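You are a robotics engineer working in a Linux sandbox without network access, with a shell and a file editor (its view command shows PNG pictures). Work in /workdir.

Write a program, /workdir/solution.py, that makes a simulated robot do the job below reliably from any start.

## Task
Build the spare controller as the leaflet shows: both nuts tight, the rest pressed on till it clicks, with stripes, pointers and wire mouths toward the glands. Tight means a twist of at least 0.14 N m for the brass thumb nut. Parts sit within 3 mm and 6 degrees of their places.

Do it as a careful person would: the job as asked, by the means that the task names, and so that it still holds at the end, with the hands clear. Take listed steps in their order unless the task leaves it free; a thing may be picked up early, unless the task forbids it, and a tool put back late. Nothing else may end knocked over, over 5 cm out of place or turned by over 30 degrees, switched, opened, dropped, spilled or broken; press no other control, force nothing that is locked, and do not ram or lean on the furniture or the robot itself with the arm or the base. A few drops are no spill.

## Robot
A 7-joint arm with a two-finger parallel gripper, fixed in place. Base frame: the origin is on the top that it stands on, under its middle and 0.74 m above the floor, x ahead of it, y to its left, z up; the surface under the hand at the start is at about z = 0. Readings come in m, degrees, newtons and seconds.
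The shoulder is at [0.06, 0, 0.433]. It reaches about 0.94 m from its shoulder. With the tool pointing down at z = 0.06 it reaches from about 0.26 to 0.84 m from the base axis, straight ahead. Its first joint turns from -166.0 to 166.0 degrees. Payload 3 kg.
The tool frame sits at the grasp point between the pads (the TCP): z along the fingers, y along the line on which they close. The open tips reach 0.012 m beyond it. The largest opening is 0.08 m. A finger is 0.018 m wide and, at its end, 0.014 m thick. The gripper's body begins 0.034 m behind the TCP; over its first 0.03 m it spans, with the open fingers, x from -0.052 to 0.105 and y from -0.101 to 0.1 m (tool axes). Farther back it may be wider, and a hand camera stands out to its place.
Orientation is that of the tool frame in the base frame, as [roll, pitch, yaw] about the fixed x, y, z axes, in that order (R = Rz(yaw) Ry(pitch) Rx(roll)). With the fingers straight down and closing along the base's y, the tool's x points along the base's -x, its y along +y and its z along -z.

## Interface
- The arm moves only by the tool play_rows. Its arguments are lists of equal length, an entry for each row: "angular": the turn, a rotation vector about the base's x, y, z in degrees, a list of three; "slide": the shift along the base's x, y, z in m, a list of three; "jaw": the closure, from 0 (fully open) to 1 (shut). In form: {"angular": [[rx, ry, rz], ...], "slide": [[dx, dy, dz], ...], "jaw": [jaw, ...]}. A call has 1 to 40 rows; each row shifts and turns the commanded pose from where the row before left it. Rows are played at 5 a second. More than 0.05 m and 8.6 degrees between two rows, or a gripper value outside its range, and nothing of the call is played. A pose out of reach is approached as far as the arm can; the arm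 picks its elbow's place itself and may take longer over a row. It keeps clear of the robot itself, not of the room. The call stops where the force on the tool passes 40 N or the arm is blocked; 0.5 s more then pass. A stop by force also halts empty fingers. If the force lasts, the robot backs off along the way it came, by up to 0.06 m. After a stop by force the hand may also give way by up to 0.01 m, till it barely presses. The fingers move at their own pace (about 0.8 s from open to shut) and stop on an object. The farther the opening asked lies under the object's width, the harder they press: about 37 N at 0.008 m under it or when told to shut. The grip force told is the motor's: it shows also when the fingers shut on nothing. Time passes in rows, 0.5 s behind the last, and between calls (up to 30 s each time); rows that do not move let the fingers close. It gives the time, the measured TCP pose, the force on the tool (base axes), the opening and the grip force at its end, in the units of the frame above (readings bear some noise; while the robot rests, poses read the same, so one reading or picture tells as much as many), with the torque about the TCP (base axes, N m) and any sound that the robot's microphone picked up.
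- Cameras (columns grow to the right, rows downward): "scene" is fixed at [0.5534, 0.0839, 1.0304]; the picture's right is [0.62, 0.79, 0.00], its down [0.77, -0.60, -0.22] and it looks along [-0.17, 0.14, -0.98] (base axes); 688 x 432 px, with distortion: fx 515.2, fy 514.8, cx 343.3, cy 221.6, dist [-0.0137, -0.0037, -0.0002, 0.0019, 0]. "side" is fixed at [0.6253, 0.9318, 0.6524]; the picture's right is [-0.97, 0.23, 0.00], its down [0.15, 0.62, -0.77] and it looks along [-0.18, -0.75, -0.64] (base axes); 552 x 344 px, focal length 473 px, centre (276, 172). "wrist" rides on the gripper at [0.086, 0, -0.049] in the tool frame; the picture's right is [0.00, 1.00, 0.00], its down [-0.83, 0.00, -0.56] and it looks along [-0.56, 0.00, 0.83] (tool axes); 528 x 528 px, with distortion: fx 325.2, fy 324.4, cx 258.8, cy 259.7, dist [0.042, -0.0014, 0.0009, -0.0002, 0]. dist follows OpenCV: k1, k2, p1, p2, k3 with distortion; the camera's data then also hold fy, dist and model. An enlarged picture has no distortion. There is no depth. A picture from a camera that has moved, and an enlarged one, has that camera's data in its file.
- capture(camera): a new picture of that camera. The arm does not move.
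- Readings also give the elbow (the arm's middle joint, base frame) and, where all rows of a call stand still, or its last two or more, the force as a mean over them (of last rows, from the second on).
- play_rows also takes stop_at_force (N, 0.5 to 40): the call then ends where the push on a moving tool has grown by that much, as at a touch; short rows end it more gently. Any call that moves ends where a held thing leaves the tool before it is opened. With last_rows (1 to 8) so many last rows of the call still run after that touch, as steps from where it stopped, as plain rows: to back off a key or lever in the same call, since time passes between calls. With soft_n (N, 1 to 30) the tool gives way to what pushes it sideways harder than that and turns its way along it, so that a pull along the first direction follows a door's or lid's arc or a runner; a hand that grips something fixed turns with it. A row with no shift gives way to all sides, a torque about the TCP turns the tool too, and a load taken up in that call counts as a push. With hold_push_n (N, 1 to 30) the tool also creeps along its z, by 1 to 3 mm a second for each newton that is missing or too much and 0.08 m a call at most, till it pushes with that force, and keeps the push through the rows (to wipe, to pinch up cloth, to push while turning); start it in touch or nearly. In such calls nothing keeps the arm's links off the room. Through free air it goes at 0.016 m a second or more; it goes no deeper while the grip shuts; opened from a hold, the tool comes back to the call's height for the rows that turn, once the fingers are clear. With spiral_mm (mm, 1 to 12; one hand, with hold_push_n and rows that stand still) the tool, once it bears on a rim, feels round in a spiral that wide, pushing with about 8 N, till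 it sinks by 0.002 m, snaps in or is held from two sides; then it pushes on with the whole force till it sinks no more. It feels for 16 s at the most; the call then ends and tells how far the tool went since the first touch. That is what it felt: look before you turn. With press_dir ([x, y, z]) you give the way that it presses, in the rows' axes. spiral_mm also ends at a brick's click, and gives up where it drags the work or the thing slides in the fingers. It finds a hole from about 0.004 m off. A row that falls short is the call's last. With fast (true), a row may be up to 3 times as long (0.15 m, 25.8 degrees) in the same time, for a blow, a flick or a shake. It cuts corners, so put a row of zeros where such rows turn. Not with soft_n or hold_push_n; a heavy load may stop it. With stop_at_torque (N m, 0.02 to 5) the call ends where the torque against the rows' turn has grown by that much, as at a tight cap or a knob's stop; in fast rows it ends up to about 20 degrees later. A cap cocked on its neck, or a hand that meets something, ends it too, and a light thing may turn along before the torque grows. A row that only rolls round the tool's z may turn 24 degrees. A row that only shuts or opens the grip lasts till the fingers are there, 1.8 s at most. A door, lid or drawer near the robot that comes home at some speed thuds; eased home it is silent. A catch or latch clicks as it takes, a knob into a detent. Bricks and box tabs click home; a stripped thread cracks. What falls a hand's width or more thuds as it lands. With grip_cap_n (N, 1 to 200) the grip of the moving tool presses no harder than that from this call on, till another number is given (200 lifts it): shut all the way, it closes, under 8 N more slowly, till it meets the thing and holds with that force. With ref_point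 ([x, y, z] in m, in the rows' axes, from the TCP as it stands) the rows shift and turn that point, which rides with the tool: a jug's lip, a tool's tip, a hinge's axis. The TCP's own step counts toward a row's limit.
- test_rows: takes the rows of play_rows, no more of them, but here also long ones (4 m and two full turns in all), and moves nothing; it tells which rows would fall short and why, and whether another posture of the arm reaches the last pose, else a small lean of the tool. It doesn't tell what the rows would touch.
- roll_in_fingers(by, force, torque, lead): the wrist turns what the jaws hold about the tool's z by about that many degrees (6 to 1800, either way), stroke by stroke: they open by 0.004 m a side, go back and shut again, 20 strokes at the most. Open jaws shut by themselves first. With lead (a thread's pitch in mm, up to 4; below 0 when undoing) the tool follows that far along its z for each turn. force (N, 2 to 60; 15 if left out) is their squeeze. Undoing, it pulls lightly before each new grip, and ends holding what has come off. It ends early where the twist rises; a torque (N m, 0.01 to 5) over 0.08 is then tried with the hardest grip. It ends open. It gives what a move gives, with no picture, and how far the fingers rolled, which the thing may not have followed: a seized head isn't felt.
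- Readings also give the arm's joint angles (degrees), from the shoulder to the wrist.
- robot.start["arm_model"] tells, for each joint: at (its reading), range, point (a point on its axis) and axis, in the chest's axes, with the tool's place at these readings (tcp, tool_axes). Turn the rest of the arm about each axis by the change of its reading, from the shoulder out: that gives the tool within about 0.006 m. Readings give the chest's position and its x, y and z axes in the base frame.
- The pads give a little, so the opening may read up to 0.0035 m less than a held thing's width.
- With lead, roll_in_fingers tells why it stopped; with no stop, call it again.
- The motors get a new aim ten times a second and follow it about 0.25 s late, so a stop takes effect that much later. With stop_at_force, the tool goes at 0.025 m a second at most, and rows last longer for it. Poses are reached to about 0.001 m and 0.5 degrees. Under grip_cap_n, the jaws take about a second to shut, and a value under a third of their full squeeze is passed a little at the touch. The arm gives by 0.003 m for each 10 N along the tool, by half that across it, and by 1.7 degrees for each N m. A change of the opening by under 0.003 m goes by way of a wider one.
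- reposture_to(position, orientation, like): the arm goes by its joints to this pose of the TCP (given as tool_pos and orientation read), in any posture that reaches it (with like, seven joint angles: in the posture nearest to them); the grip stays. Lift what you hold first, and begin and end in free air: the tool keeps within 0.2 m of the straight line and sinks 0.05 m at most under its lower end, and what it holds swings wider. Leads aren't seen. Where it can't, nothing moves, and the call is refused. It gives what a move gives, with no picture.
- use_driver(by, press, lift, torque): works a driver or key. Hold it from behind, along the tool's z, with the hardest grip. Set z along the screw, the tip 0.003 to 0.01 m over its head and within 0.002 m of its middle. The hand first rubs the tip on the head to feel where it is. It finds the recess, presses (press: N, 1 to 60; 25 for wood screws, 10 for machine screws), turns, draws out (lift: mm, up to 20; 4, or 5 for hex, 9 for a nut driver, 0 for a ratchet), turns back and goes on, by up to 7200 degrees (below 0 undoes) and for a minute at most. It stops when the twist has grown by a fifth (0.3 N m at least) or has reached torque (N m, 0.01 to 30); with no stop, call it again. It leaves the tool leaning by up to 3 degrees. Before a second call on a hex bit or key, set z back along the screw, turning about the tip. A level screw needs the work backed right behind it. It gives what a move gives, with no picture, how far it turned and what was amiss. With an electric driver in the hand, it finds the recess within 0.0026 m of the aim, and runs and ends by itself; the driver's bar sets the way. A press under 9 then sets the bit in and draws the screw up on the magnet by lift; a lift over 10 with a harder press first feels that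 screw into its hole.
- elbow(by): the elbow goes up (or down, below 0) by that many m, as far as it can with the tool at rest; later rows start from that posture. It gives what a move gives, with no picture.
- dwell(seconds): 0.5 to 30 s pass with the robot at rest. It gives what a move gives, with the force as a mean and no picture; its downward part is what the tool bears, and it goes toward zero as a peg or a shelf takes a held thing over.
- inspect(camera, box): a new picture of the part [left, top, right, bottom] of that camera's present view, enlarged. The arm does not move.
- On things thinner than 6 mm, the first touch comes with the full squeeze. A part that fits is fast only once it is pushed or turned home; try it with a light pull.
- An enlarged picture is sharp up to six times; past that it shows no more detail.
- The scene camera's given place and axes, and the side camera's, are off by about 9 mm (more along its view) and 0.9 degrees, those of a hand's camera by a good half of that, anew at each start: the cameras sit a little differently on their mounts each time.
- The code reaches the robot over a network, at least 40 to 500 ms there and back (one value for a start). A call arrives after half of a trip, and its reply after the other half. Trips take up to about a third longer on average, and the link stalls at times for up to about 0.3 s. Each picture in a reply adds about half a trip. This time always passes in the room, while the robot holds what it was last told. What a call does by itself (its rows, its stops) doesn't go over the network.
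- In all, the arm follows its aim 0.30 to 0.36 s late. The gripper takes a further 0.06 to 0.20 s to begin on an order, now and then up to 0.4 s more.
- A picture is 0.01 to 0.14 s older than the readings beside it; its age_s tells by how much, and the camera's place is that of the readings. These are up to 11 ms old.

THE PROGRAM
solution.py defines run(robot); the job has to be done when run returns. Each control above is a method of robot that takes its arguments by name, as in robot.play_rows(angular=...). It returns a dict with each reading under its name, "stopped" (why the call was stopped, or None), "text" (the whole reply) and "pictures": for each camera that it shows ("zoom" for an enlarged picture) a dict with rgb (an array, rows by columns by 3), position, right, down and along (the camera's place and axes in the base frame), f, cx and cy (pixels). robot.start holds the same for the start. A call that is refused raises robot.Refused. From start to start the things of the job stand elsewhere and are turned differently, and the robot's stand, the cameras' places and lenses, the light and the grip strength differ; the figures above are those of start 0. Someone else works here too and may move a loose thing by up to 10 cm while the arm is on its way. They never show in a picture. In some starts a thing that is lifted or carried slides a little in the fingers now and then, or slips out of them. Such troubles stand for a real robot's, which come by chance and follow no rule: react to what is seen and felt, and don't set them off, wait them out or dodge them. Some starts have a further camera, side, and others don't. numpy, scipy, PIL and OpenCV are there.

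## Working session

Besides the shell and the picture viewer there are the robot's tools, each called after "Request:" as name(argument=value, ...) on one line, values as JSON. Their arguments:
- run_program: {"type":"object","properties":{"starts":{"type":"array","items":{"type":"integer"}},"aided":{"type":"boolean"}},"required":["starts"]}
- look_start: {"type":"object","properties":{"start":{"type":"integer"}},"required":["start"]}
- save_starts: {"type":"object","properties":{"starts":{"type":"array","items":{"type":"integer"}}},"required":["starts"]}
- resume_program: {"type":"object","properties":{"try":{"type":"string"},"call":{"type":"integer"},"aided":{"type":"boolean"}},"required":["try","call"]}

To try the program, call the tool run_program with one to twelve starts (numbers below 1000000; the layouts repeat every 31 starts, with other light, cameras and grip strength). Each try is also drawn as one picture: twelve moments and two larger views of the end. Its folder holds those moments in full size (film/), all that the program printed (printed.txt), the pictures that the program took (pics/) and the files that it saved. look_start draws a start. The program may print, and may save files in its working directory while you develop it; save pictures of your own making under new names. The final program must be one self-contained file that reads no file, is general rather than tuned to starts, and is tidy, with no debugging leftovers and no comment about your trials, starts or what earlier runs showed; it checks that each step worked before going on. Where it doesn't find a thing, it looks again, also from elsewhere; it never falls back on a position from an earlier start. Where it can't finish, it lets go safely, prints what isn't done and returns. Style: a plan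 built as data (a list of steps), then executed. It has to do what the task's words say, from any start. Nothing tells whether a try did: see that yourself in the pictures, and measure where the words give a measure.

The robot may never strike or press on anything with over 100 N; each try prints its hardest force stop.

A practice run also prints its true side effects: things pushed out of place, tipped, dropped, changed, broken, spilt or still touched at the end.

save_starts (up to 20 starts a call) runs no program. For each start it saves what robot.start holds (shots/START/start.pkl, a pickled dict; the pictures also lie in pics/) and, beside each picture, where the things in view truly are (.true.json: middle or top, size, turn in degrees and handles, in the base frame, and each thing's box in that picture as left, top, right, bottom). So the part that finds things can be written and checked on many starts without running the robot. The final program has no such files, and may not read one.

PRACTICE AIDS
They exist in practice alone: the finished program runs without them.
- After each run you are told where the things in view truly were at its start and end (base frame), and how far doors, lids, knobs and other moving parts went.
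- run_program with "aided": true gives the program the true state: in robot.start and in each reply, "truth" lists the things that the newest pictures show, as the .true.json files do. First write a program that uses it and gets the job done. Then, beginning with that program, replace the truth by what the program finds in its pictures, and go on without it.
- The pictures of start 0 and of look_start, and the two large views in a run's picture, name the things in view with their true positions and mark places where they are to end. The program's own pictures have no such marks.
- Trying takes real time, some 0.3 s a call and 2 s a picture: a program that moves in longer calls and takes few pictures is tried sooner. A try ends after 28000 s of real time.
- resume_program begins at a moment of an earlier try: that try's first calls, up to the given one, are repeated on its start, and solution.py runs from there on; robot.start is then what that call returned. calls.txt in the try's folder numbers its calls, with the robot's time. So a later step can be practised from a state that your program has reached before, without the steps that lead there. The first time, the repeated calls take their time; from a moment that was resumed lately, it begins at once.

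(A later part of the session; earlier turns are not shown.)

```bash
cd /workdir; cat src/07_colour.py
```

```text
# ---------------------------------------------------------------- colours and the search for poses

# How each paint looks beside the table's wood, in logarithms of (red / green, green / blue, lightness):
# the two ends of its range, its spread in hue and in lightness, and its share of a picture.
PAINTS = {
    "wood": ((0.025, 0.045, 0.1), (-0.03, -0.06, -0.3), 0.022, 0.2, 0.6),
    "paper": ((-0.03, -0.04, 0.1), (-0.06, -0.08, 0.1), 0.02, 0.3, 0.06),
    "pale": ((-0.14, -0.12, 0.2), (-0.125, -0.125, -0.2), 0.02, 0.2, 0.12),
    "grey": ((-0.09, -0.18, 0.1), (-0.085, -0.16, -0.15), 0.02, 0.2, 0.04),
    "black": ((-0.09, -0.15, -0.9), (-0.08, -0.15, -0.45), 0.03, 0.15, 0.01),
    "white": ((-0.085, -0.14, 0.4), (-0.085, -0.14, 0.8), 0.03, 0.2, 0.005),
    "steel": ((-0.09, -0.14, 0.4), (-0.02, -0.04, -0.05), 0.04, 0.25, 0.005),
    "blue": ((-0.45, -0.42, -0.1), (-0.19, -0.26, -0.1), 0.04, 0.4, 0.03),
    "green": ((-0.62, 0.19, 0.0), (-0.28, 0.0, 0.0), 0.04, 0.45, 0.005),
    "yellow": ((0.02, 1.0, 0.2), (-0.03, 0.4, 0.2), 0.05, 0.45, 0.003),
    "brass": ((0.14, 0.5, 0.0), (0.1, 0.22, 0.0), 0.04, 0.45, 0.003),
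    "orange": ((0.43, 0.53, 0.0), (0.27, 0.1, 0.0), 0.04, 0.45, 0.003),
}
CHANNEL = {paint: channel for channel, paint in enumerate([*PAINTS, "not wood", "any", "shown"])}
TONE_LOW, TONE_STEP, TONE_COUNTS = np.array([-0.9, -0.7, -1.6]), np.array([0.01, 0.0125, 0.1]), (160, 180, 30)
ODDS = 50  # log odds are kept as whole numbers, that many to the unit


def tones(rgb):
    red, green, blue = np.moveaxis(np.log(rgb + np.float32(4)), -1, 0)
    return np.stack([red - green, green - blue, (red + green + blue) / 3], -1)


def wood_hue(views):
    """The commonest warm hue in these views."""
    hues = np.concatenate([tones(view.blurred(2))[view.usable > 0][::7, :2] for view in views])
    warm = hues[hues.sum(1) > np.percentile(hues.sum(1), 55)]
    hue = np.median(warm, 0)
    for _ in range(5):
        hue = hues[np.linalg.norm(hues - hue, axis=1) < 0.05].mean(0)
    return hue


@functools.cache
def odds_table():
    """For each step of tone, the log odds of each channel."""
    table = np.zeros((*TONE_COUNTS, len(CHANNEL)), np.int8)
    for sheet, red in zip(table, range(TONE_COUNTS[0])):
        tone, densities = np.dstack([np.full(TONE_COUNTS[1:], red), *np.indices(TONE_COUNTS[1:])]) * TONE_STEP + TONE_LOW, []
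        for one, other, hue_spread, light_spread, _ in PAINTS.values():
            spread = np.array([hue_spread, hue_spread, light_spread])
            off, span = (tone - one) / spread, np.subtract(other, one) / spread
            off -= np.clip(off @ span / (span @ span), 0, 1)[..., None] * span
            volume = 15.7 * spread.prod() * (1 + np.linalg.norm(span) / 2.5)
            densities.append((1 + (off ** 2).sum(2) / 12) ** -7.5 / volume)
        overall = np.dstack(densities) @ [paint[-1] for paint in PAINTS.values()] + 0.02
        odds = np.minimum(np.log(np.dstack(densities) / overall[..., None] + 0.1), 2.3)
        sheet[:] = np.round(ODDS * np.dstack([odds, np.minimum(-0.7 - odds[..., 0], 1.2), 0 * overall, overall > 0]))
    return table


def judge_paints(view, wood, scale):
    """Give each pixel the log odds of each paint; scale is the pixels for each mm of what is looked at."""
    image = view.blurred(0.7)
    tone = tones(image)
    coarse = cv2.resize(40 * tone[..., 2], None, fx=0.25 / scale, fy=0.25 / scale, interpolation=cv2.INTER_AREA)
    around = cv2.medianBlur(np.pad(coarse.astype(np.uint8), 8, "reflect"), 17)[8:-8, 8:-8].astype(np.float32)
    tone[..., 2] -= cv2.resize(around, tuple(view.size)) / 40
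    steps = np.clip((tone - np.r_[wood, 0] - TONE_LOW) / TONE_STEP + 0.5, 0, np.subtract(TONE_COUNTS, 1)).astype(int)
    odds = odds_table()[steps[..., 0], steps[..., 1], steps[..., 2]]
    glare = (image > 247).any(2)
    odds[glare, :len(PAINTS)] = np.maximum(odds[glare, :len(PAINTS)], 0)
    odds[glare, CHANNEL["black"]], odds[glare, CHANNEL["not wood"]] = -ODDS, 0
    odds[view.usable == 0] = 0
    view.paint_odds, view.range = odds, view.focus / scale


def paint_scores(skin, poses, views, others=()):
    """How well the views' colours bear out a shape at each pose, for each of its samples.

    What the others (placed shapes) hide from a view doesn't count."""
    poses = np.asarray(poses)
    scores = np.zeros((len(poses), len(skin.points)), np.float32)
    points = np.float32(np.c_[skin.points, np.ones(len(skin.points))].T)
    for view in views:
        eyes = np.einsum("nji,nj->ni", poses[:, :3, :3], view.eye - poses[:, :3, 3])
        facing = np.maximum(0, np.float32(unit(eyes - skin.points.mean(0))) @ skin.normals.T)
        for (shape, place), n in itertools.product(others, range(len(poses))):
            back, front = inverse(place), np.flatnonzero(facing[n])
            lifted = apply(back @ poses[n], skin.points[front] + 0.2 * skin.normals[front])
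            facing[n, front] *= ~shape.hides(lifted, apply(back, view.eye))
        cameras = np.float32(view.lens @ (inverse(view.pose) @ poses)[:, :3]).transpose(1, 0, 2)
        across, down, depth = (cameras.reshape(-1, 4) @ points).reshape(3, len(poses), -1)
        near = 1 / np.maximum(depth, 1)
        columns, rows = (np.clip(one * near + 0.5, 0, int(most) - 1).astype(np.int32) for one, most in zip((across, down), view.size))
        odds = view.paint_odds.take((rows * int(view.size[0]) + columns) * len(CHANNEL) + skin.channels)
        scores += facing * np.minimum(np.float32(view.range) * near, 1.3) ** 2 * odds
    return scores * (skin.area / ODDS / max(1, len(views)))


@functools.cache
def painted_skin(shape, count):
    """About that many samples on a shape's faces, each with its paint's channel."""
    area = len(shape.skin(3.0).points) * 9.0 / count
    skin = shape.skin(float(np.sqrt(area)))
    return SimpleNamespace(points=skin.points.astype(np.float32), normals=skin.normals.astype(np.float32),
                           channels=np.int32([CHANNEL[paint] for paint in skin.paints]), area=area)


def likeness(shape, pose, views, others=()):
    """For each paint of a placed shape, its mean log odds over what the views show of it."""
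    skin, others = painted_skin(shape, 3000), [(shape, pose), *others]
    plain = SimpleNamespace(**{**vars(skin), "channels": np.full_like(skin.channels, CHANNEL["shown"])})
    scores, shown = (np.bincount(skin.channels, paint_scores(one, [pose], views, others)[0], len(CHANNEL)) for one in (skin, plain))
    return dict(zip(CHANNEL, scores / (shown + 10)))


def jiggled(poses, middle, twists):
    """Each pose shifted, and turned about the shape's middle, by its twist."""
    moved = poses.copy()
    moved[:, :3, :3] = Rotation.from_rotvec(twists[:, 3:], degrees=True).as_matrix() @ poses[:, :3, :3]
    moved[:, :3, 3] += twists[:, :3] + (poses[:, :3, :3] - moved[:, :3, :3]) @ middle
    return moved


def climb(shape, poses, views, spread, keep, count=400, rounds=10, tries=12):
    """Move the best of these poses to where the colours bear them out most; best first."""
    skin, chance = painted_skin(shape, count), np.random.default_rng(0)
    scores = paint_scores(skin, poses, views).sum(1)
    for kept, size in zip(np.geomspace(*keep, rounds).round().astype(int), np.geomspace(1, 0.2, rounds)):
        best = np.argsort(-scores)[:kept]
        poses, scores = poses[best], scores[best]
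        twists = chance.normal(size=(len(poses), tries, 6)) * spread * size
        twists[:, 0] = 0
        moved = jiggled(poses.repeat(tries, 0), shape.middle, twists.reshape(-1, 6))
        results = paint_scores(skin, moved, views).sum(1).reshape(-1, tries)
        poses, scores = moved[results.argmax(1) + tries * np.arange(len(poses))], results.max(1)
    best = np.argsort(-scores)
    return poses[best], scores[best]


def peaks(views, paint, middle, reach, levels, width, least):
    """Places within reach of the middle where the views agree on a patch of that paint; best first."""
    step = width / 4
    corner, cells = np.asarray(middle[:2]) - reach, int(2 * reach / step) + 1
    sums = np.zeros((len(levels), cells, cells, 2), np.float32)
    for view in views:
        box = (2 * round(0.35 * width * view.focus / view.range) + 1,) * 2
        odds = cv2.blur(cv2.blur(np.maximum(view.paint_odds[..., CHANNEL[paint]] / np.float32(ODDS), -1), box), box)
        image = np.dstack([odds * view.usable, view.usable]).astype(np.float32)
        for total, level in zip(sums, levels):
            grid = view.lens @ view.pose[:3, :3].T @ np.c_[X * step, Y * step, np.r_[corner, level] - view.eye]
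            total += cv2.warpPerspective(image, grid, (cells, cells), flags=cv2.INTER_LINEAR | cv2.WARP_INVERSE_MAP)
    strengths = (sums[..., 0] - 0.5) / (sums[..., 1] + 0.5)
    strength = cv2.GaussianBlur(strengths.max(0), (0, 0), 0.7)
    rows, columns = np.nonzero((strength == cv2.dilate(strength, np.ones((7, 7)))) & (strength > least))
    found = [(strength[r, c], np.r_[corner + (c * step, r * step), levels[strengths[:, r, c].argmax()]])
             for r, c in zip(rows, columns)]
    return sorted(found, key=lambda peak: -peak[0])


@functools.cache
def with_surround(kind):
    """A flat thing's shape on a patch of bare table."""
    shape = kind.shape
    patches = [oblong(*shape.middle[:2], *(shape.high - shape.low)[:2] + wider) for wider in (24, 0)]
    return Shape(shape.solids + [mark(patches[0], 0.1, "wood"), mark(patches[1], 0.12, "any")])


LEVEL = np.array([1, 1, 0, 0, 0, 1])  # the ways in which a thing can move on the table


def find_flat(kind, views, places):
    """The best pose, flat on the table near one of these places, and its edges' support."""
    shape, middle, guesses, fits = with_surround(kind), kind.centre * (1, 1, 0), [], []
    for place in places:
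        showing = sorted((view for view in views if view.shows(place)), key=lambda view: -view.scale(place))[:6]
        poses = np.array([flat(*place[:2], yaw) @ shift(-middle) for yaw in range(0, 360, 15)])
        poses, scores = climb(shape, poses, showing, 14 * LEVEL, (12, 1), 700)
        guesses.append((scores[0], poses[0], showing))
    for _, guess, showing in sorted(guesses, key=lambda guess: -guess[0]):
        if len(fits) < 4 and all(gap(guess, pose)[0] > 30 for pose, _ in fits):
            ways = []
            for pose in (guess, guess @ shift(middle) @ turn(Z * 180) @ shift(-middle)):
                pose = climb(shape, pose[None], showing, 5 * LEVEL, (1, 1), 2500, 8, 20)[0][0]
                pose, support = fit_edges(kind.shape, pose, showing, (5, 3, 2, 1.5), 5 * LEVEL + 1e-3)
                paints = likeness(kind.shape, pose, showing)
                ways.append((sum(paints.values()) + 10 * support.mean(), pose, support.mean() * (paints[kind.paint] > 0)))
            fits.append(max(ways, key=lambda way: way[0])[1:])
    return max(fits, key=lambda fit: fit[1], default=(None, 0.0))


def find_leaflet(views, case):
    """The pose of the leaflet that stands behind the case."""
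    around = [mark(oblong(0, 20, 480, 100), 0.1, "wood"), mark(oblong(0, 40, 422, 80), 0.12, "any")]
    poses = np.array([case @ flat(x, y, yaw) for x in range(-100, 161, 40) for y in range(110, 221, 15) for yaw in (-8, 0, 8)])
    pose = climb(Shape(LEAFLET.shape.solids + around), poses, views, np.array([8, 8, 0, 0, 0, 2]), (12, 2), 2500)[0][0]
    fits = [fit_edges(LEAFLET.shape, pose @ shift(x, 0, 0), views, (10, 6, 3), 10 * LEVEL + 1e-3) for x in (-28, -14, 0, 14, 28)]
    return max(fits, key=lambda fit: fit[1].mean())[0]


def calibrate(pose, views, nominal):
    """The case's pose and the camera's mount that make these views of the case agree."""
    corners, spread = CASE_BLOCK.corners, np.array([5, 5, 5, 0, 0, 1])
    seen = [apply(climb(CASE_BLOCK, pose[None], [view], spread, (1, 1), 5000, 16, 24)[0][0], corners) for view in views]
    wanted = [(view.project(points), view.shows(points) / view.scale(pose[:3, 3])) for view, points in zip(views, seen)]

    def misses(twists):
        for view in views:
            view.pose = view.tool @ nudged(nominal, twists[6:])
        points = apply(nudged(pose, twists[:6] * LEVEL), corners)
        errors = [(view.project(points) - pixels) * weights[:, None] for view, (pixels, weights) in zip(views, wanted)]
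        return np.r_[np.ravel(errors), twists / np.r_[[20] * 6, 2, 2, 2, 0.2, 0.2, 0.2]]

    twists = least_squares(misses, np.zeros(12), loss="soft_l1").x
    misses(twists)
    pose, mount = nudged(pose, twists[:6] * LEVEL), nudged(nominal, twists[6:])
    return fit_mount(CASE.shape, pose, views, mount, nominal, (2.2, 1.8, 1.4, 1, 0.7), 10 * LEVEL + 1e-3)


CUBE_TURNS = np.array([turn(rotvec) for rotvec in Rotation.create_group("O").as_rotvec(degrees=True)])
ROUND_TURNS = np.array([turn(X * flip) @ turn(Z * spin) for flip in (0, 180) for spin in range(0, 360, 5)])
FACE_TURNS = np.array([turn(Z * yaw) @ cube for yaw in range(0, 90, 15) for cube in CUBE_TURNS])
ANY_TURNS = np.array([turn(rotvec) for rotvec in Rotation.random(500, 0).as_rotvec(degrees=True)])


def unlikeness(kind, a, b):
    """The least angle between two poses of a part, allowing for its symmetry."""
    if not kind.alike:
        return angle(a[:3, 2], b[:3, 2])
    return min(gap(a @ turn(Z * spin), b)[1] for spin in range(0, 360, kind.alike))


def distinct(kind, poses, count, apart=25):
    chosen = []
    for pose in poses:
        if len(chosen) < count and all(unlikeness(kind, pose, other) > apart for other in chosen):
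            chosen.append(pose)
    return chosen


def guess_part(kind, views, place, ground):
    """Poses near a place that the colours bear out, resting on the ground or any way up, and the best score."""
    shape, spread = kind.shape, np.array([2.5, 2.5, 2.5, 14, 14, 14])
    resting = shift(place) @ FACE_TURNS @ shift(-kind.centre)
    resting[:, 2, 3] += ground - carried(resting, shape.corners)[..., 2].min(1)
    resting, scores = climb(shape, resting, views, spread * LEVEL, (70, 12), 300, 9, 8)
    free = np.r_[resting, shift(place) @ ANY_TURNS @ shift(-kind.centre)]
    free, more = climb(shape, free, views, spread, (80, 6), 300, 14, 10)
    return distinct(kind, resting, 3), distinct(kind, free, 2), max(scores[0], more[0])


def settled(kind, pose):
    """The pose set exactly on a face or flank if it nearly lies so, and the ways it may then still move."""
    up = pose[2, :3]
    rests = [Z, -Z, unit(up * (1, 1, 0))] if kind.is_round else [*np.eye(3), *-np.eye(3)]
    rest = max(rests, key=lambda rest: rest @ up)
    if angle(rest, up) > 7:
        return None, None
    by = unit(np.cross(pose[:3, :3] @ rest, Z)) * angle(rest, up)
    rolls = kind.is_round and rest[2] == 0
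    return jiggled(pose[None], kind.centre, np.r_[0, 0, 0, by][None])[0], (1, 1, 1, 10 if rolls else 1e-3, 1e-3, 10)


def judge_part(kind, views, pose, others, ground):
    """A part's pose refined on its edges, with how well it fits."""
    shape = kind.shape
    fits = [(*fit_edges(shape, pose, views, (2, 1.3, 0.9), (2, 2, 2, 10, 10, 10), others=others), 1.0)]
    rest, spread = settled(kind, fits[0][0])
    if rest is not None and abs(apply(rest, shape.corners)[:, 2].min() - ground) < 2.5:
        axes = turn(Z * heading(rest[:3, 2]))[:3, :3]
        fits.append((*fit_edges(shape, rest, views, (1.3, 0.9), spread, axes, others), 1.3))
    pose, support, trust = max(fits, key=lambda fit: fit[1].mean() * fit[2])
    trust *= 0.6 if apply(pose, shape.corners)[:, 2].min() < ground - 3 else 1
    colour = paint_scores(painted_skin(shape, 5000), [pose], views, [(shape, pose), *others]).sum()
    worth = colour * np.sqrt(max(0.0, (support - 0.12).sum()) * shape.spacing / len(views) * trust)
    return SimpleNamespace(kind=kind, pose=pose, support=support.mean(), colour=colour, worth=worth)


def find_part(kinds, views, place, others, ground):
    """The best fits of parts of these kinds near a place; best first."""
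    guesses, fits = {kind: guess_part(kind, views, place, ground) for kind in kinds}, []
    for kind, (resting, free, score) in guesses.items():
        if score > max(0, 0.8 * max(guess[2] for guess in guesses.values())):
            first = [judge_part(kind, views, pose, others, ground) for pose in distinct(kind, resting + free, 5, 8)]
            best = max(first, key=lambda fit: fit.worth).pose
            turned = best @ shift(kind.centre) @ (ROUND_TURNS if kind.is_round else CUBE_TURNS) @ shift(-kind.centre)
            jitter = np.array([0.3, 0.3, 0.3, 1, 1, 1]) * (1 if kind.is_round else 3)
            turned = climb(kind.shape, turned, views, jitter, (24, 12), 2500, 3, 6)[0]
            fits += first + [judge_part(kind, views, pose, others, ground)
                             for pose in distinct(kind, [best, *turned], 4, 12)[1:]]
    for best in sorted(fits, key=lambda fit: -fit.worth)[:1]:
        longer = [(kind, (kind.size[0] - best.kind.size[0]) / 2) for kind in kinds if kind.size[1:] == best.kind.size[1:]]
        fits += [judge_part(kind, views, best.pose @ shift(side * by, 0, 0), others, ground)
                 for kind, by in longer if by for side in (-1, 1)]
    return sorted(fits, key=lambda fit: -fit.worth)


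def fit_hold(kind, pose, view, fingers):
    """A held thing's pose in the tool's frame, found near the expected one, and its edges' support."""
    shape, axes = kind.shape, np.c_[np.cross(Y, pose[:3, 2]), Y, pose[:3, 2]]
    spread = (2, 0.2, 2, 0.3, 5, 10 if kind.is_round and kind.alike else 0.3)
    guesses = [pose, climb(shape, pose[None].repeat(8, 0), [view], np.array([4, 0, 4, 0, 8, 0]), (8, 2), 2500)[0][0]]
    fits = [fit_edges(shape, guess, [view], (1.8, 1.2, 0.8, 0.6), spread, axes, fingers) for guess in guesses]
    pose, support = max(fits, key=lambda fit: fit[1].sum())
    return pose, support.mean()
```

```bash
cd /workdir; cat src/08_scene.py
```

```text
# ---------------------------------------------------------------- what is where

class Thing:
    def __init__(self, kind, pose):
        self.kind, self.pose = kind, pose
        self.loose = kind in PARTS or kind in FLAT_THINGS

    @property
    def centre(self):
        return apply(self.pose, self.kind.centre)

    @property
    def placed(self):
        return self.kind.shape, self.pose


class Bench:
    """What wide views tell of the table: where it is, where it is bare, and how high unknown things may be."""

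    STEP = 5

    def __init__(self, views, things):
        rows, columns = np.indices(np.array(Terrain.CELLS) // self.STEP)
        self.places = np.dstack([columns + 0.5, rows + 0.5, 0 * rows]) * self.STEP + np.r_[Terrain.CORNER, 0]
        verdicts = [self.verdict(view, things) for view in views]
        wooden, unknown = self.votes(views, verdicts, self.places)
        self.bare = (wooden >= 2) & (wooden > 2 * unknown)
        standing = self.opened(unknown > wooden, 3)
        self.top = cv2.blur(np.float32(wooden > unknown) - 1.5 * np.float32(standing), (51, 51)) > 0.02
        heights = 140 * np.float32(self.opened(standing, 6))  # shiny things mirror the wood and seem too low
        for level in range(10, 281, 10):
            heights[standing] = np.maximum(heights[standing], level)
            wooden, unknown = self.votes(views, verdicts, self.places[standing] + Z * level)
            standing[standing] = unknown > wooden
        self.heights = cv2.resize(heights, Terrain.CELLS[::-1], interpolation=cv2.INTER_NEAREST)

    @staticmethod
    def opened(mask, size):
        return cv2.morphologyEx(np.uint8(mask), cv2.MORPH_OPEN, np.ones((size, size), np.uint8)) > 0

    @staticmethod
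    def verdict(view, things):
        """For each pixel: 1 where it shows wood, -1 where it shows something unknown, else 0."""
        wooden = cv2.medianBlur(np.uint8(view.paint_odds[..., CHANNEL["wood"]] > -0.7 * ODDS), 5) > 0
        known = np.any([view.covered(thing.kind.shape.solids, thing.pose, 3) for thing in things], 0)
        return np.where(known, 0, np.where(wooden, 1, -1)) * view.usable

    @staticmethod
    def votes(views, verdicts, points):
        said = np.array([view.read(verdict, points) for view, verdict in zip(views, verdicts)])
        return (said > 0).sum(0), (said < 0).sum(0)

    def holds(self, point):
        column, row = ((point[:2] - Terrain.CORNER) // self.STEP).astype(int)
        return self.top[np.clip(row, 0, len(self.top) - 1), np.clip(column, 0, self.top.shape[1] - 1)]

    def forget(self, point, radius):
        """What stands at that point has become known."""
        cv2.circle(self.heights, (point[:2] - Terrain.CORNER).astype(int).tolist(), int(radius), 0.0, -1)


class Scene:
    """The things on the table, as the hand's camera finds them."""

    LOOKS = np.array([pointing_down(side, tilt) for side in range(0, 360, 30) for tilt in (-20, 0, 20)]).repeat(4, 0)
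    SIGHTS = np.tile([(0, -0.45), (0, 0.05), (0.45, -0.3), (-0.45, -0.3)], (36, 1))  # past the fingers
    LEVELS = np.arange(4, 50, 3)

    def __init__(self, arm):
        self.arm, self.mount, self.chance = arm, arm.mount, np.random.default_rng(0)
        self.things, self.wide = [Thing(PLATE, np.eye(4))], []
        self.wood = self.bench = self.case = None

    def of(self, *kinds):
        return [thing for thing in self.things if thing.kind in kinds]

    def loose(self, *kinds):
        return [thing for thing in self.of(*kinds) if thing.loose]

    def add(self, kind, pose):
        thing = Thing(kind, pose)
        self.things.append(thing)
        return thing

    def around(self, point, reach=70, but=None):
        """The placed shapes that may hide something near a point."""
        return [thing.placed for thing in self.things if thing is not but
                and thing.kind.shape.distance(apply(inverse(thing.pose), [point]), reach)[0] < reach]

    def terrain(self, *without, ground=0.0):
        return Terrain([(thing.kind.bulk, thing.pose) for thing in self.things if thing not in without], ground)

    def airspace(self, floor):
        """The terrain with the unknown things in it, and nowhere lower than the floor."""
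        return self.terrain(ground=np.maximum(self.bench.heights, floor) if self.bench else 275)

    def go(self, goal, floor=45):
        """Lift the hand clear of what is under it and take it to the goal."""
        arm = self.arm
        buried = self.terrain(ground=floor).depth(apply(arm.pose, arm.points()), 10)
        if buried > 2:
            arm.rise(min(buried + 3, 140), step=15)
        arm.travel(goal, self.airspace(floor))

    def picture(self, target=None, field=None, past_hand=True):
        """A view from where the hand is: all that it shows, or that many mm around the target."""
        arm, lens = self.arm, self.arm.lens
        if field is None:
            reply = arm.robot.capture(camera="wrist")
        else:
            seen, size = apply(inverse(arm.pose @ self.mount), target), np.array(lens["rgb"].shape[1::-1])
            half = min(lens["f"] * field / 2 / seen[2], size.min() / 2 - 1)
            middle = np.clip((lens["cx"], lens["cy"]) + lens["f"] * seen[:2] / seen[2], half, size - 1 - half)
            reply = arm.robot.inspect(camera="wrist", box=np.r_[middle - half, middle + half].astype(int).tolist())
        picture = next(iter(reply["pictures"].values()))
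        view = View(picture, camera_pose(picture) @ inverse(arm.mount), self.mount)
        for shape, pose in arm.in_view() if past_hand else ():
            view.usable[view.covered(shape.solids, view.tool @ pose, view.focus / 25)] = 0
        if target is not None:
            judge_paints(view, self.wood, view.scale(target))
        return view

    def look(self, target, count, distance, field=None, slant=35, spin=0):
        """Views of a place from that many sides; with spin, the hand is also turned between them."""
        arm, tools = self.arm, self.LOOKS.copy()
        room = max(0.78 - field / 2 / distance, 0) if field else 0.2
        sights = unit(np.c_[np.clip(self.SIGHTS, -room, room), np.ones(len(tools))])
        rays = np.einsum("nij,nj->ni", (tools @ self.mount)[:, :3, :3], sights)
        tools[:, :3, 3] = target - rays * distance - tools[:, :3, :3] @ self.mount[:3, 3]
        joints, costs = arm.kinematics.solve(tools)
        costs += self.airspace(130).sunk(tools, arm.points(), 10)
        near = [part for part in self.of(*PARTS) if np.linalg.norm(part.centre - target) < 12]
        line = target - rays[:, None] * np.arange(8, distance, 3)[:, None]
        costs += np.minimum(self.terrain(*near).depth(line, 0), 15) / 3
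        costs += np.abs(np.degrees(np.arccos(-rays[:, 2])) - slant) / 10 + 0.5 * self.chance.random(len(tools))
        views = []
        while len(views) < count and costs.min() < 40:
            best = (costs + np.minimum(np.abs(joints - arm.joints).max(1) / 30, 6)).argmin()
            apart = np.degrees(np.arccos(np.clip(rays @ rays[best], -1, 1)))
            costs += np.maximum(0, 1.65 * slant - apart) / 6 + spin * np.maximum(0, tools[:, :3, 0] @ tools[best, :3, 0])
            costs[best] = np.inf
            self.go(tools[best], 130)
            views.append(self.picture(target, field))
        return views

    def survey(self):
        """Wide views from high up, all round the arm's reach."""
        views, along = [], unit(np.array([110 + 60 * self.chance.random(), 0, -480]))
        bearings = np.linspace(-87.5, 87.5, 8) + self.chance.uniform(-6, 6)
        for bearing in bearings[::1 if heading(self.arm.pose[:3, 3]) < 0 else -1]:
            right, camera = unit(np.cross(-Y * np.sign(bearing), along)), shift(400, 0, 480)
            camera[:3, :3] = np.c_[right, np.cross(along, right), along]
            self.go(turn(Z * bearing) @ camera @ inverse(self.mount))
            views.append(self.picture())
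        self.wood = wood_hue(views) if self.wood is None else self.wood
        for view in views:
            judge_paints(view, self.wood, view.focus / 480)
        return views

    def survey_site(self):
        """Wide views of the table around the case."""
        targets = apply(self.case.pose, [(x, -60, 0) for x in (-300, -60, 180, 420)])
        targets = sorted(targets, key=lambda target: np.linalg.norm(target - self.arm.pose[:3, 3]))
        return [view for target in targets for view in self.look(target, 2, 450, slant=20)]

    def claim(self, views, things):
        """Keep what known things cover from being taken for something new."""
        for view, thing in itertools.product(views, things):
            solids, grown = thing.kind.shape.solids, view.focus / view.range
            if thing.kind in (LEAFLET, PLATE):
                view.paint_odds[view.covered(solids, thing.pose)] = 0
            for paint in ("black", "green", "yellow", "brass", "orange", "grey"):
                own = [solid for solid in solids if solid.paint == paint or (solid.paint, paint) == ("any", "black")]
                if own:
                    odds = view.paint_odds[..., CHANNEL[paint]]
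                    np.minimum(odds, -ODDS // 5, out=odds, where=view.covered(own, thing.pose, grown))

    def find_case(self):
        """Find the case and the leaflet, and from the case learn how the camera sits on the hand."""
        for _ in range(3):
            self.things, self.bench, self.wide = self.of(PLATE), None, self.survey()
            places = [place for _, place in peaks(self.wide, "pale", (300, 0), 700, [10], 80, 0.5)]
            pose, support = find_flat(CASE, self.wide, places[:12])
            if support < 0.05:
                continue
            self.case, leaflet = self.add(CASE, pose), self.add(LEAFLET, find_leaflet(self.wide, pose))
            self.wide += self.survey_site()
            self.bench = Bench(self.wide, self.things)
            close = self.look(self.case.centre, 4, 300, 300, spin=3)
            showing = [view for view in self.wide if view.shows(pose[:3, 3])]
            pose, mount, support = calibrate(pose, close + showing[:4], self.arm.mount)
            if support > 0.12 and likeness(CASE.shape, pose, close)["black"] > 0:
                self.case.pose, self.mount, self.wide = pose, mount, self.wide + close
                for view in self.wide:
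                    view.pose = view.tool @ mount
                leaflet.pose = find_leaflet(self.wide, pose)
                return
        raise Trouble("the case wasn't found")

    def find_lying(self, kind, views):
        """Add a flat thing that these views show on the table, if they do."""
        found = peaks(views, kind.paint, self.case.centre, 750, [4], FLAT_THINGS[kind], -0.3)
        pose, support = find_flat(kind, views, [place for _, place in found if self.bench.holds(place)][:8])
        if support > 0.16 and all(gap(pose, thing.pose)[0] > 40 for thing in self.of(*FLAT_THINGS)):
            self.claim(views, [self.add(kind, pose)])

    def study_flat(self, thing):
        """Look closely at a flat thing on the table and correct its pose."""
        pose, support = find_flat(thing.kind, self.look(thing.centre, 3, 270, 250), [thing.centre])
        if support < 0.16:
            self.things.remove(thing)
            raise Trouble(f"the {thing.kind.name} isn't where it was", thing.centre)
        thing.pose = pose

    def study(self, place, paint):
        """Look closely at a place and add the loose part of that paint that lies there, if there is one."""
        views = self.look(place, 3, 250, 130)
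        self.claim(views, self.things)
        found = peaks(views, paint, place, 36, self.LEVELS, 12, 0.3) if len(views) > 1 else []
        if not found:
            return None
        place = max(found, key=lambda peak: peak[0] - np.linalg.norm(peak[1][:2] - place[:2]) / 30)[1]
        ground = self.terrain().under(place + np.c_[circle(0, 0, 18, 12), np.zeros(12)], 0).min()
        others = self.around(place)
        fits = find_part([kind for kind in PARTS if kind.paint == paint], views, place, others, ground * (ground > 1))
        if not fits or fits[0].support < 0.2 or likeness(fits[0].kind.shape, fits[0].pose, views, others)[paint] < 0.5:
            return None
        part = Thing(fits[0].kind, fits[0].pose)
        if any(thing.kind.shape.distance(apply(inverse(thing.pose), [part.centre]))[0] < 2
               for thing in self.things if thing not in self.loose(*PARTS)):
            return None
        twins = [thing for thing in self.loose(*PARTS) if np.linalg.norm(thing.centre - part.centre) < 8]
        self.things = [thing for thing in self.things if thing not in twins] + [part]
        self.bench.forget(part.centre, part.kind.shape.radius + 12)
        self.claim(self.wide, [part])
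        return part

    def lacking(self):
        """The kinds of which fewer are known than there are."""
        known = [thing.kind for thing in self.things] + [self.arm.load and self.arm.load.kind]
        return [kind for kind in (*FLAT_THINGS, *PARTS) if known.count(kind) < PARTS.get(kind, 1)]

    def pursue(self, kind):
        """Study the likeliest places in the wide views until all parts of a kind are known."""
        misses = []
        while kind in self.lacking() and len(misses) < 4:
            found = peaks(self.wide, kind.paint, self.case.centre, 750, self.LEVELS[::3], 12, 0.1)
            found.sort(key=lambda peak: max(0, np.linalg.norm(peak[1] - self.case.centre) - 350) / 200 - peak[0])
            places = [place for _, place in found if self.bench.holds(place) and 150 < np.hypot(*place[:2]) < 960
                      and all(np.linalg.norm(place[:2] - missed[:2]) > 20 for missed in misses)]
            if not places:
                break
            known = len(self.things)
            if not self.study(places[0], kind.paint) or len(self.things) == known:
                misses.append(places[0])

    def gather(self):
        """Add the things that are lacking, as far as the wide views show them."""
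        self.claim(self.wide, self.things)
        for kind in self.lacking():
            if kind in FLAT_THINGS:
                self.find_lying(kind, self.wide)
        for kind in self.lacking():
            if kind in PARTS:
                self.pursue(kind)

    def renew(self, views):
        """Take new wide views: forget the loose things that they show to be gone, and find what is lacking."""
        for thing in self.loose(*PARTS, *FLAT_THINGS):
            showing = [view for view in views if view.shows(thing.centre)]
            paints = likeness(thing.kind.shape, thing.pose, showing, self.around(thing.centre, but=thing))
            if len(showing) > 1 and paints[thing.kind.paint] < 0.2:
                self.things.remove(thing)
        self.wide = views
        self.gather()

    def search(self, place):
        """Look again round a place, and then over the whole table as long as something is lacking."""
        self.renew(self.look(place * (1, 1, 0), 4, 400, slant=25))
        if self.lacking():
            self.renew(self.survey() + self.survey_site())

    def take_stock(self):
        """Find the case, the board, the holders and the parts."""
        self.find_case()
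        self.gather()
        if self.lacking():
            self.renew(self.survey() + self.survey_site())
        self.bench = Bench(self.wide, self.things)

    def confirm(self, thing):
        """Whether a view from where the hand is shows a thing as known; its pose follows by a few mm."""
        shape, others = thing.kind.shape, self.around(thing.centre, but=thing)
        view = self.picture(thing.centre, 2 * shape.radius + 25)
        pose, support = fit_edges(shape, thing.pose, [view], (2.5, 1.5, 1), np.array([1, 1, 1e-3, 1e-3, 1e-3, 2]), others=others)
        if support.mean() < 0.15 or likeness(shape, pose, [view], others)[thing.kind.paint] < 0.4:
            return False
        thing.pose = pose
        return True

    def measure_hold(self):
        """The load's pose in the fingers, as a view of it shows."""
        hold = self.arm.load
        kind, shape, fingers = hold.kind, hold.kind.shape, self.arm.in_view()[:2]
        view = self.picture(apply(self.arm.pose @ hold.pose, shape.middle), 2 * shape.radius + 20, past_hand=False)
        view.pose = self.mount
        return fit_hold(kind, hold.pose, view, fingers)
```

```bash
cd /workdir; cat src/09_grasps.py src/10_skills.py
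```

```text
# ---------------------------------------------------------------- holds and the choice of grasps

HOVER = 60  # how far above its goal the hand begins to come down
PAD = np.float32([(x, 0, z) for x in np.linspace(-9, 9, 13) for z in np.linspace(-5.3, TIP, 13)])
PAD_DEPTHS = np.min([9 - np.abs(PAD[:, 0]), TIP - PAD[:, 2], PAD[:, 2] + 5.3], 0)


def above(tool, by=HOVER):
    return shift(0, 0, by) @ tool


class Hold:
    """How a thing sits in the fingers: its pose in the tool's frame, or a batch of such poses.

    lean is its turn about the closing line from upright, with its foot away from the camera;
    bite is how far the pads reach over it, and pivot the middle of where they touch."""

    def __init__(self, kind, pose):
        self.kind, self.pose = kind, pose
        middle, size = kind.handle
        self.width = np.where(np.abs(pose[..., 1, 0]) > 0.7, size[0], size[1])[()]
        self.lean = np.degrees(np.arctan2(pose[..., 0, 2], -pose[..., 2, 2]))
        pad = carried(shift(-middle) @ inverse(pose), PAD)
        touching = (np.abs(pad) <= ((1.5, 1.5, size[2] / 2) if kind.is_round else size / 2)).all(-1)
        shares = touching / np.maximum(touching.sum(-1, keepdims=True, dtype=np.float32), 1)
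        self.bite, self.pivot = (touching * PAD_DEPTHS).max(-1), shares @ PAD
        spread = np.sqrt(np.maximum(0, shares @ (PAD ** 2).sum(1) - (self.pivot ** 2).sum(-1)))
        aside = np.linalg.norm((shares[..., None] * pad[..., :2]).sum(-2), axis=-1)
        self.weakness = 0.4 * np.maximum(0, 7 - self.bite) + 0.4 * np.maximum(0, 4.5 - spread) + aside / 3
        self.swivels = (self.lean > 25) & (self.lean < 108) & (len(kind.pins) > 0)

    def swivelled(self, by):
        """The hold once the thing has turned by that much about the pivot."""
        turns = np.broadcast_to(np.eye(4), (*np.shape(by), 4, 4)).copy()
        turns[..., :3, :3] = Rotation.from_rotvec(np.multiply.outer(by, Y), degrees=True).as_matrix()
        turns[..., :3, 3] = self.pivot - (turns[..., :3, :3] @ self.pivot[..., None])[..., 0]
        return Hold(self.kind, turns @ self.pose)


def sunk(terrain, tools, openings, margin):
    """How far the hand, that far open, is too low at each pose to keep that margin from everything."""
    depths = terrain.sunk(tools, PALM_POINTS, 7)
    for side in (-1, 1):
        fingers = tools.copy()
        fingers[:, :3, 3] += side * tools[:, :3, 1] * np.reshape(openings, (-1, 1)) / 2
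        depths = np.maximum(depths, terrain.sunk(fingers, FINGER_POINTS * (1, side, 1), margin))
    return depths


def ways_round(kind, seats):
    """All poses in which a thing of that kind can take these seats."""
    return np.array([seat @ turn(Z * spin) for seat in seats for spin in range(0, 360, kind.alike or 90)]).reshape(-1, 4, 4)


class Planner:
    """Chooses grasps and what follows them by costs; an infinite cost means that it can't be done."""

    GAPS = ((6, 2, 0), (4, 1, 1), (2.3, 0, 3))  # from each pad to the thing, the margin from others, the cost
    REACHES = np.array([shift(aside, 0, down) @ turn(Y * tilt) @ shift(0, 0, -3.5) for tilt in (-30, -15, 0, 15, 30, 45)
                        for aside in range(-15, 16, 3) for down in range(-18, 7, 3)])
    WALL_SPOTS = [flat(*spot) for spot in ((72, -WALL, -90), (-73, -WALL, -90), (-60, WALL, 90), (0, WALL, 90), (60, WALL, 90),
                                           *((96 * side, y, 90 - 90 * side) for side in (-1, 1) for y in (-40, 0, 40)))]
    TILTS = np.arange(-30, 46, 3)
    SWIVEL, HOLDER, TABLE = 2, 5, 12  # the costs of these detours

    def __init__(self, scene):
        self.scene = scene

    def strain(self, tools, costs):
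        """The costs with the arm's strain at these poses and above them, and their nearness to unknown things."""
        costs, possible = costs.copy(), np.flatnonzero(costs < np.inf)
        if len(possible):
            coarse = np.round(tools[possible, :3] * (30, 30, 30, 0.1)).reshape(-1, 12)
            _, first, group = np.unique(coarse, axis=0, return_index=True, return_inverse=True)
            some = tools[possible[first]]
            (low, one), (high, other) = map(self.scene.arm.kinematics.solve, (some, above(some)))
            strains = np.where(np.abs(low - high).max(1) < 60, one + other, np.inf) / 2
            strains += np.minimum(sunk(Terrain([], self.scene.bench.heights), some, 30, 2), 40) / 4
            costs[possible] += strains[group.ravel()]
        return costs

    def grasps(self, thing):
        """Tool poses from which the fingers can close on a thing, with the gap beside each pad and the costs."""
        kind, middle, tools = thing.kind, apply(thing.pose, thing.kind.handle[0]), [np.zeros((0, 4, 4))]
        for azimuth in range(0, 360, 10 if kind.is_round else 90):
            closing = (thing.pose @ turn(Z * azimuth))[:3, 0]
            if abs(closing[2]) < 0.45:
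                frame, ahead = shift(middle), unit(np.cross(Z, closing))
                frame[:3, :3] = np.c_[ahead, closing, np.cross(ahead, closing)]
                hold = Hold(kind, inverse(frame @ self.REACHES) @ thing.pose)
                tools.append(frame @ self.REACHES[(hold.bite > 2) & (hold.weakness < hold.weakness.min() + 2.5)])
        tools = np.concatenate(tools)
        terrain, found = self.scene.terrain(*[thing] * (kind in PARTS)), []
        widths = Hold(kind, inverse(tools) @ thing.pose).width
        closed, up = sunk(terrain, tools, widths + 2.5, 0), unit(Z - tools[:, :3, 1] * tools[:, 2, 1:2])
        left = np.ones(len(tools), bool)
        for spare, margin, cost in self.GAPS:
            raised = tools[left]
            lifts = np.maximum(closed[left], sunk(terrain, raised, widths[left] + 2 * spare, margin))
            raised[:, :3, 3] += up[left] * (lifts / up[left, 2])[:, None]
            found.append((raised, np.full(len(raised), spare), np.full(len(raised), cost)))
            left[left] = lifts > closed[left] + 0.5
        tools, spares, costs = map(np.concatenate, zip(*found))
        hold = Hold(kind, inverse(tools) @ thing.pose)
        costs = costs + hold.weakness + np.degrees(np.arccos(np.clip(-tools[:, 2, 2], -1, 1))) / 20
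        costs = self.strain(tools, np.where(hold.bite > 2, costs, np.inf))
        order = np.argsort(costs)[:np.isfinite(costs).sum()]
        keep = order[np.sort(np.unique(np.round(tools[order, :3] * (20, 20, 20, 0.6)), axis=0, return_index=True)[1])[:1200]]
        return tools[keep], spares[keep], costs[keep]

    def seatings(self, hold, seats, terrain):
        """The cost of bringing a held thing to each of these poses, for each hold of a batch."""
        tools = (seats @ inverse(hold.pose).reshape(-1, 1, 4, 4)).reshape(-1, 4, 4)
        lean, width, weakness = (np.repeat(one, len(seats)) for one in (hold.lean, hold.width, hold.weakness))
        costs, upright = np.full(len(tools), np.inf), np.abs(lean) < 33
        lack = sunk(terrain, tools[upright], width[upright] + 4, 1)
        tight = np.minimum(sunk(terrain, tools[upright], width[upright] + 6, 3), 4) / 4
        costs[upright] = np.where(lack < 3.5, lack + tight, np.inf)
        return self.strain(tools, costs + np.abs(lean) / 10 + weakness).reshape(np.size(hold.lean), len(seats))

    def sockets(self, kind):
        """The poses in which a part can be parked in its holder."""
        holder, places = HOLDERS.get(kind, (None, ()))
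        sockets = [thing.pose @ shift(x, 0, 14) for thing in self.scene.of(holder) for x in places]
        free = [socket for socket in sockets
                if all(np.linalg.norm(part.centre - apply(socket, kind.centre)) > 24 for part in self.scene.of(*PARTS))]
        return np.array([socket @ turn(Z * spin) for socket in free for spin in (0, 180)]).reshape(-1, 4, 4)

    def restings(self, hold):
        """The cost of setting a held thing down on the table with the hand at each tilt."""
        leans = np.subtract.outer(hold.lean, self.TILTS)[..., None] - np.array([0, 90, -90, 180, -180])
        faces = (np.inf, 0, 0, 8, 8) if hold.kind in HOLDERS else (0, 3, 3, 8, 8)
        return (np.abs(leans) / 5 + faces).min(-1) + np.abs(self.TILTS) / 30

    def choices(self, hold, seats, *without):
        """For each hold of a batch: the costs of each seat, of each socket in a holder, and of the table."""
        detour = 1 if len(seats) else 0
        return (self.seatings(hold, seats, self.scene.terrain(*without, ground=POST + SOCKET)),
                self.seatings(hold, self.sockets(hold.kind), self.scene.terrain(*without)) + detour * self.HOLDER,
                self.restings(hold).reshape(-1, len(self.TILTS)) + detour * self.TABLE)

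    def grasp_for(self, thing, seats, whim=0.0):
        """The best grasp for taking a thing to one of the seats, or just away; whim lets chance have a say."""
        tools, spares, costs = self.grasps(thing)
        if not len(tools):
            return SimpleNamespace(thing=thing, cost=np.inf)
        hold = Hold(thing.kind, inverse(tools) @ thing.pose)
        direct, swivelled = np.hstack(self.choices(hold, seats, thing)).min(1), np.full(len(tools), np.inf)
        if len(seats) and hold.swivels.any():
            some = Hold(thing.kind, hold.pose[hold.swivels])
            swivelled[hold.swivels] = np.hstack(self.choices(some.swivelled(some.lean), seats, thing)[:2]).min(1) + self.SWIVEL
        costs += np.minimum(direct, swivelled) + whim * self.scene.chance.random(len(tools))
        best = costs.argmin()
        return SimpleNamespace(thing=thing, cost=costs[best], hold=Hold(thing.kind, hold.pose[best]), spare=spares[best],
                               swivel=swivelled[best] < direct[best])

    def swivel_path(self, hold):
        """Tool poses that turn a loosely held part upright with its pins against the case's wall, or None."""
        steep = np.clip(hold.lean - 50, 0, 45)
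        turned = np.linspace(0, hold.lean, 19)
        tools = np.array([pointing_down(0, tilt) for tilt in np.minimum(steep, hold.lean - turned)])
        poses = hold.swivelled(turned).pose
        tools[:, :3, 3] = -carried(tools @ poses, hold.kind.pins).min(1) * (1, 0, 1)
        tools[:, 2, 3] += RIM - 6.5 + 3 * np.minimum(1, turned / (hold.lean - steep))
        tools, poses = np.r_[[shift(5, 0, 0) @ tools[0]], tools, [shift(3, 0, 0) @ tools[-1]]], poses[np.r_[0, :19, 18]]
        paths = self.scene.case.pose @ np.array(self.WALL_SPOTS)[:, None] @ tools
        terrain, others, costs = self.scene.terrain(), self.scene.terrain(self.scene.case), []
        for path in paths:
            depth = max(sunk(terrain, path, hold.width, 1).max(), others.sunk(path @ poses, hold.kind.shape.corners, 5).max())
            costs.append(depth if depth < 3 else np.inf)
        costs = self.strain(paths[:, ::10].reshape(-1, 4, 4), np.repeat(costs, 3)).reshape(-1, 3).mean(1)
        joints = self.scene.arm.kinematics.solve(paths[:, ::10].reshape(-1, 4, 4))[0].reshape(-1, 3, 7)
        costs += np.where(np.ptp(joints, axis=1).max(1) < 90, np.abs(joints[:, 0] - self.scene.arm.joints).max(1) / 200, np.inf)
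        return paths[costs.argmin()] if costs.min() < np.inf else None

    def resting_place(self, hold):
        """The tool's pose for setting a held thing down on a clear piece of the table."""
        scene, bench, costs = self.scene, self.scene.bench, self.restings(hold)
        terrain = scene.terrain()
        free = bench.bare & bench.top & (terrain.under(bench.places, 0) < 1)
        room = bench.STEP * cv2.distanceTransform(np.uint8(free), cv2.DIST_L2, 5) - hold.kind.shape.radius
        merits = np.minimum(room, 70) - np.abs(np.hypot(*bench.places[..., :2].transpose(2, 0, 1)) - 520) / 8
        merits -= np.linalg.norm(bench.places - scene.case.centre, axis=2) / 15 + 8 * scene.chance.random(room.shape)
        spots = bench.places.reshape(-1, 3)[np.argsort(-np.where(room > 10, merits, -1e9), axis=None)[:200:25]]
        tilts = np.argsort(costs)[:8]
        ways = np.array([pointing_down(side, self.TILTS[tilt]) for tilt in tilts for side in range(0, 360, 30)])
        points = carried(ways @ hold.pose, hold.kind.shape.corners)
        ways[:, :3, 3] = -np.c_[points[..., :2].mean(1), points[..., 2].min(1)]
        tools = np.concatenate([shift(spot) @ ways for spot in spots])
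        lack = sunk(terrain, tools, hold.width + 10, 2)
        tools[:, 2, 3] += lack
        return tools[self.strain(tools, lack + np.tile(costs[tilts].repeat(12), len(spots))).argmin()]


# ---------------------------------------------------------------- handling

class Fitter:
    """Takes things up, turns them and puts them in their places."""

    LIGHT, FIRM = 4, 200  # limits of the grip: one that lets a part swivel, and none
    PRESS = 24  # the force with which a part is pressed home
    TIGHT = 0.2  # the twist for a nut, in N m

    def __init__(self, robot):
        self.arm = Arm(robot)
        self.scene = Scene(self.arm)
        self.planner = Planner(self.scene)
        self.whim = 0.0

    def come_down(self, tool, short):
        """From above, stop that far short of a pose and get exactly over it."""
        if self.arm.feel(above(tool, short), 5, 4) > 3:
            raise Trouble("something is under the hand")
        self.arm.settle(above(tool, short))

    def pick(self, grasp):
        arm, thing, hold = self.arm, grasp.thing, grasp.hold
        self.scene.go(above(thing.pose @ inverse(hold.pose)))
        arm.grip(hold.width + 2 * grasp.spare)
        if not self.scene.confirm(thing):
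            self.scene.things.remove(thing)
            raise Trouble(f"the {thing.kind.name} isn't where it was", thing.centre)
        tool = thing.pose @ inverse(hold.pose)
        self.come_down(tool, 30)
        if arm.feel(tool, 4, 2) > 3:
            raise Trouble(f"the fingers don't get round the {thing.kind.name}")
        if arm.reply["stopped"]:
            arm.rise(0.8)
        arm.grip(0, self.LIGHT if grasp.swivel else self.FIRM)
        if not -4 < arm.opening - hold.width < 2.5:
            arm.grip(max(arm.opening, hold.width) + 2 * grasp.spare)
            raise Trouble(f"the fingers didn't close on the {thing.kind.name} as planned")
        self.scene.things.remove(thing)
        arm.load = Hold(thing.kind, shift(apply(inverse(arm.pose), tool[:3, 3]) * (1, 0, 1)) @ hold.pose)
        arm.rise(12, step=4)
        arm.rise(HOVER - 12, step=12)

    def examine(self):
        """Bring the hold up to date; tell whether it was about as expected."""
        expected = self.arm.load
        pose, support = self.scene.measure_hold()
        if support > 0.12:
            self.arm.load = Hold(expected.kind, pose)
        distance, turned = gap(expected.pose, self.arm.load.pose)
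        return distance < 2 and turned < 5

    def swivel(self):
        """Turn the loosely held part upright by stroking its pins against the case's wall."""
        arm, path = self.arm, self.planner.swivel_path(self.arm.load)
        if path is not None:
            self.scene.go(above(path[0]))
            self.come_down(path[0], 0)
            arm.glide(*path[1:], step=5, bend=5, stop_at_force=10)
            arm.load = arm.load.swivelled(arm.load.lean)
            arm.rise(HOVER, step=12)

    def let_go(self, spare):
        """Open the fingers by that much on each side and lift the hand; the load is then a thing on its own."""
        arm, hold, self.arm.load = self.arm, self.arm.load, None
        thing = self.scene.add(hold.kind, arm.pose @ hold.pose)
        arm.grip(hold.width + 2 * spare)
        arm.rise(24, step=4)
        arm.rise(HOVER - 24, step=12)
        return thing

    def restudy(self, thing):
        """Look at a thing that was just let go of."""
        if thing.kind in FLAT_THINGS:
            return self.scene.study_flat(thing)
        self.scene.things.remove(thing)
        if not self.scene.study(thing.centre, thing.kind.paint):
            raise Trouble(f"the {thing.kind.name} isn't where it was put", thing.centre)

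    def set_down(self):
        """Put the load on a clear piece of the table."""
        tool = self.planner.resting_place(self.arm.load)
        self.scene.go(above(tool))
        self.arm.feel(above(tool, 8), 4, 4)
        if not self.arm.reply["stopped"]:
            self.arm.feel(above(tool, -6), 2.5, 1)
        self.restudy(self.let_go(5))

    def enter(self, seat, within):
        """Lower the load into or onto its seat, feeling for the way in; tell whether it got that near."""
        arm, hold = self.arm, self.arm.load
        tool = seat @ inverse(hold.pose)
        self.come_down(tool, hold.kind.entry + 3)
        if arm.feel(above(tool, -1), 4, 1) > within:
            arm.play(arm.STILL.repeat(3, 0), hold_push_n=10, spiral_mm=4, press_dir=[0, 0, -1])
            arm.aim = arm.pose
        return arm.pose[2, 3] - tool[2, 3] < within

    def unload(self):
        """Take the pressure off what the hand bears on."""
        for _ in range(3):
            force = np.asarray(self.arm.reply["contact_force"])
            if np.linalg.norm(force) > 3:
                self.arm.glide(shift(force / 3.2) @ self.arm.aim, step=3, rest=2)

    def park(self):
        """Stand the load in its holder, to take it up again another way."""
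        kind = self.arm.load.kind
        holder = self.scene.of(HOLDERS[kind][0])[0]
        self.scene.study_flat(holder)
        sockets = self.planner.sockets(kind)
        socket = sockets[self.planner.seatings(self.arm.load, sockets, self.scene.terrain()).argmin()]
        self.scene.go(above(socket @ inverse(self.arm.load.pose)))
        self.examine()
        if not self.enter(socket, kind.entry - 3):
            raise Trouble(f"the {kind.name} doesn't go into its holder", holder.centre)
        self.unload()
        self.restudy(self.let_go(4))

    def bring(self, seats):
        """Take the load over the best of these seats and return that seat, or else park it or set it down."""
        for _ in range(4):
            costs = self.planner.choices(self.arm.load, seats)
            least = [cost.min(initial=np.inf) for cost in costs]
            if min(least) < least[0] or not len(seats):
                break
            seat = seats[costs[0].argmin()]
            self.scene.go(above(seat @ inverse(self.arm.load.pose)))
            if self.examine():
                return seat
        self.park() if least[1] < least[2] else self.set_down()
        return None

    def fetch(self, things, seats):
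        """Take up the handiest of these things, and bring it over a seat if it can go straight there."""
        grasp = min((self.planner.grasp_for(thing, seats, self.whim) for thing in things), key=lambda grasp: grasp.cost)
        if grasp.cost == np.inf:
            raise Trouble(f"the fingers have no room at the {grasp.thing.kind.name}")
        self.pick(grasp)
        for _ in range(2 * grasp.swivel):
            if self.arm.load.swivels:
                self.swivel()
                self.examine()
        self.arm.grip(0, self.FIRM)
        return self.bring(seats)

    def insert(self, kind, seats, within):
        """Get a loose thing of that kind that near to one of the seats, and return the seat."""
        for _ in range(4):
            if not self.scene.loose(kind):
                raise Trouble(f"no {kind.name} is to be seen")
            seat = self.fetch(self.scene.loose(kind), ways_round(kind, seats))
            for _ in range(3 * (seat is not None)):
                if self.enter(seat, within):
                    return seat
                self.arm.glide(above(seat @ inverse(self.arm.load.pose)), step=6)
                self.examine()
            if self.arm.load:
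                raise Trouble(f"the {kind.name} doesn't go into its place")
        raise Trouble(f"no way was found to hold the {kind.name} over its place")

    def press_with_tips(self, part, seat):
        """Press a part home with the shut fingers."""
        arm, top = self.arm, apply(seat, Z * (part.kind.size[2] + TIP))
        tools = np.array([shift(top) @ pointing_down(side) for side in range(0, 360, 15)])
        terrain = self.scene.terrain(part)
        tool = tools[self.planner.strain(tools, sunk(terrain, tools, 0, 1) + sunk(terrain, tools, 0, 4) / 10).argmin()]
        self.scene.go(above(tool))
        arm.grip(0, self.FIRM)
        self.come_down(tool, part.kind.entry + 6)
        arm.feel(above(tool, -15), self.PRESS, 1)
        arm.glide(above(tool), step=6)

    def sits(self, thing, seat, count=2):
        """Whether new views show a thing in its seat."""
        shape, others = thing.kind.shape, self.scene.around(thing.centre, but=thing)
        views = self.scene.look(apply(seat, shape.middle), count, 250, 2 * shape.radius + 30, slant=40)
        pose, support = fit_edges(shape, seat, views, (3, 2, 1.3, 0.9), (2, 2, 3, 2, 2, 5), others=others)
        seen = support.mean() > 0.15 and likeness(shape, pose, views, others)[thing.kind.paint] > 0.3
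        thing.pose = pose
        return seen and gap(pose, seat)[0] < 2 and unlikeness(thing.kind, pose, seat) < 5

    def screw(self, seat):
        """Run down the nut that sits on its stud; tell whether it got tight."""
        arm = self.arm
        tools = np.array([seat @ shift(0, 0, 26) @ pointing_down(side) for side in range(0, 360, 30)])
        joints, strains = arm.kinematics.solve(tools)
        tool = tools[(strains + np.abs(joints[:, 6] - arm.joints[6]) / 100).argmin()]
        self.scene.go(above(tool))
        arm.grip(30)
        self.come_down(tool, 0)
        for _ in range(5):
            text = arm.note(arm.robot.roll_in_fingers(by=720, lead=1.0, torque=self.TIGHT))["stopped"]
            if text:
                break
        arm.aim = arm.pose
        arm.grip(34)
        arm.rise(HOVER, step=8)
        return "torque asked for" in (text or "")
```

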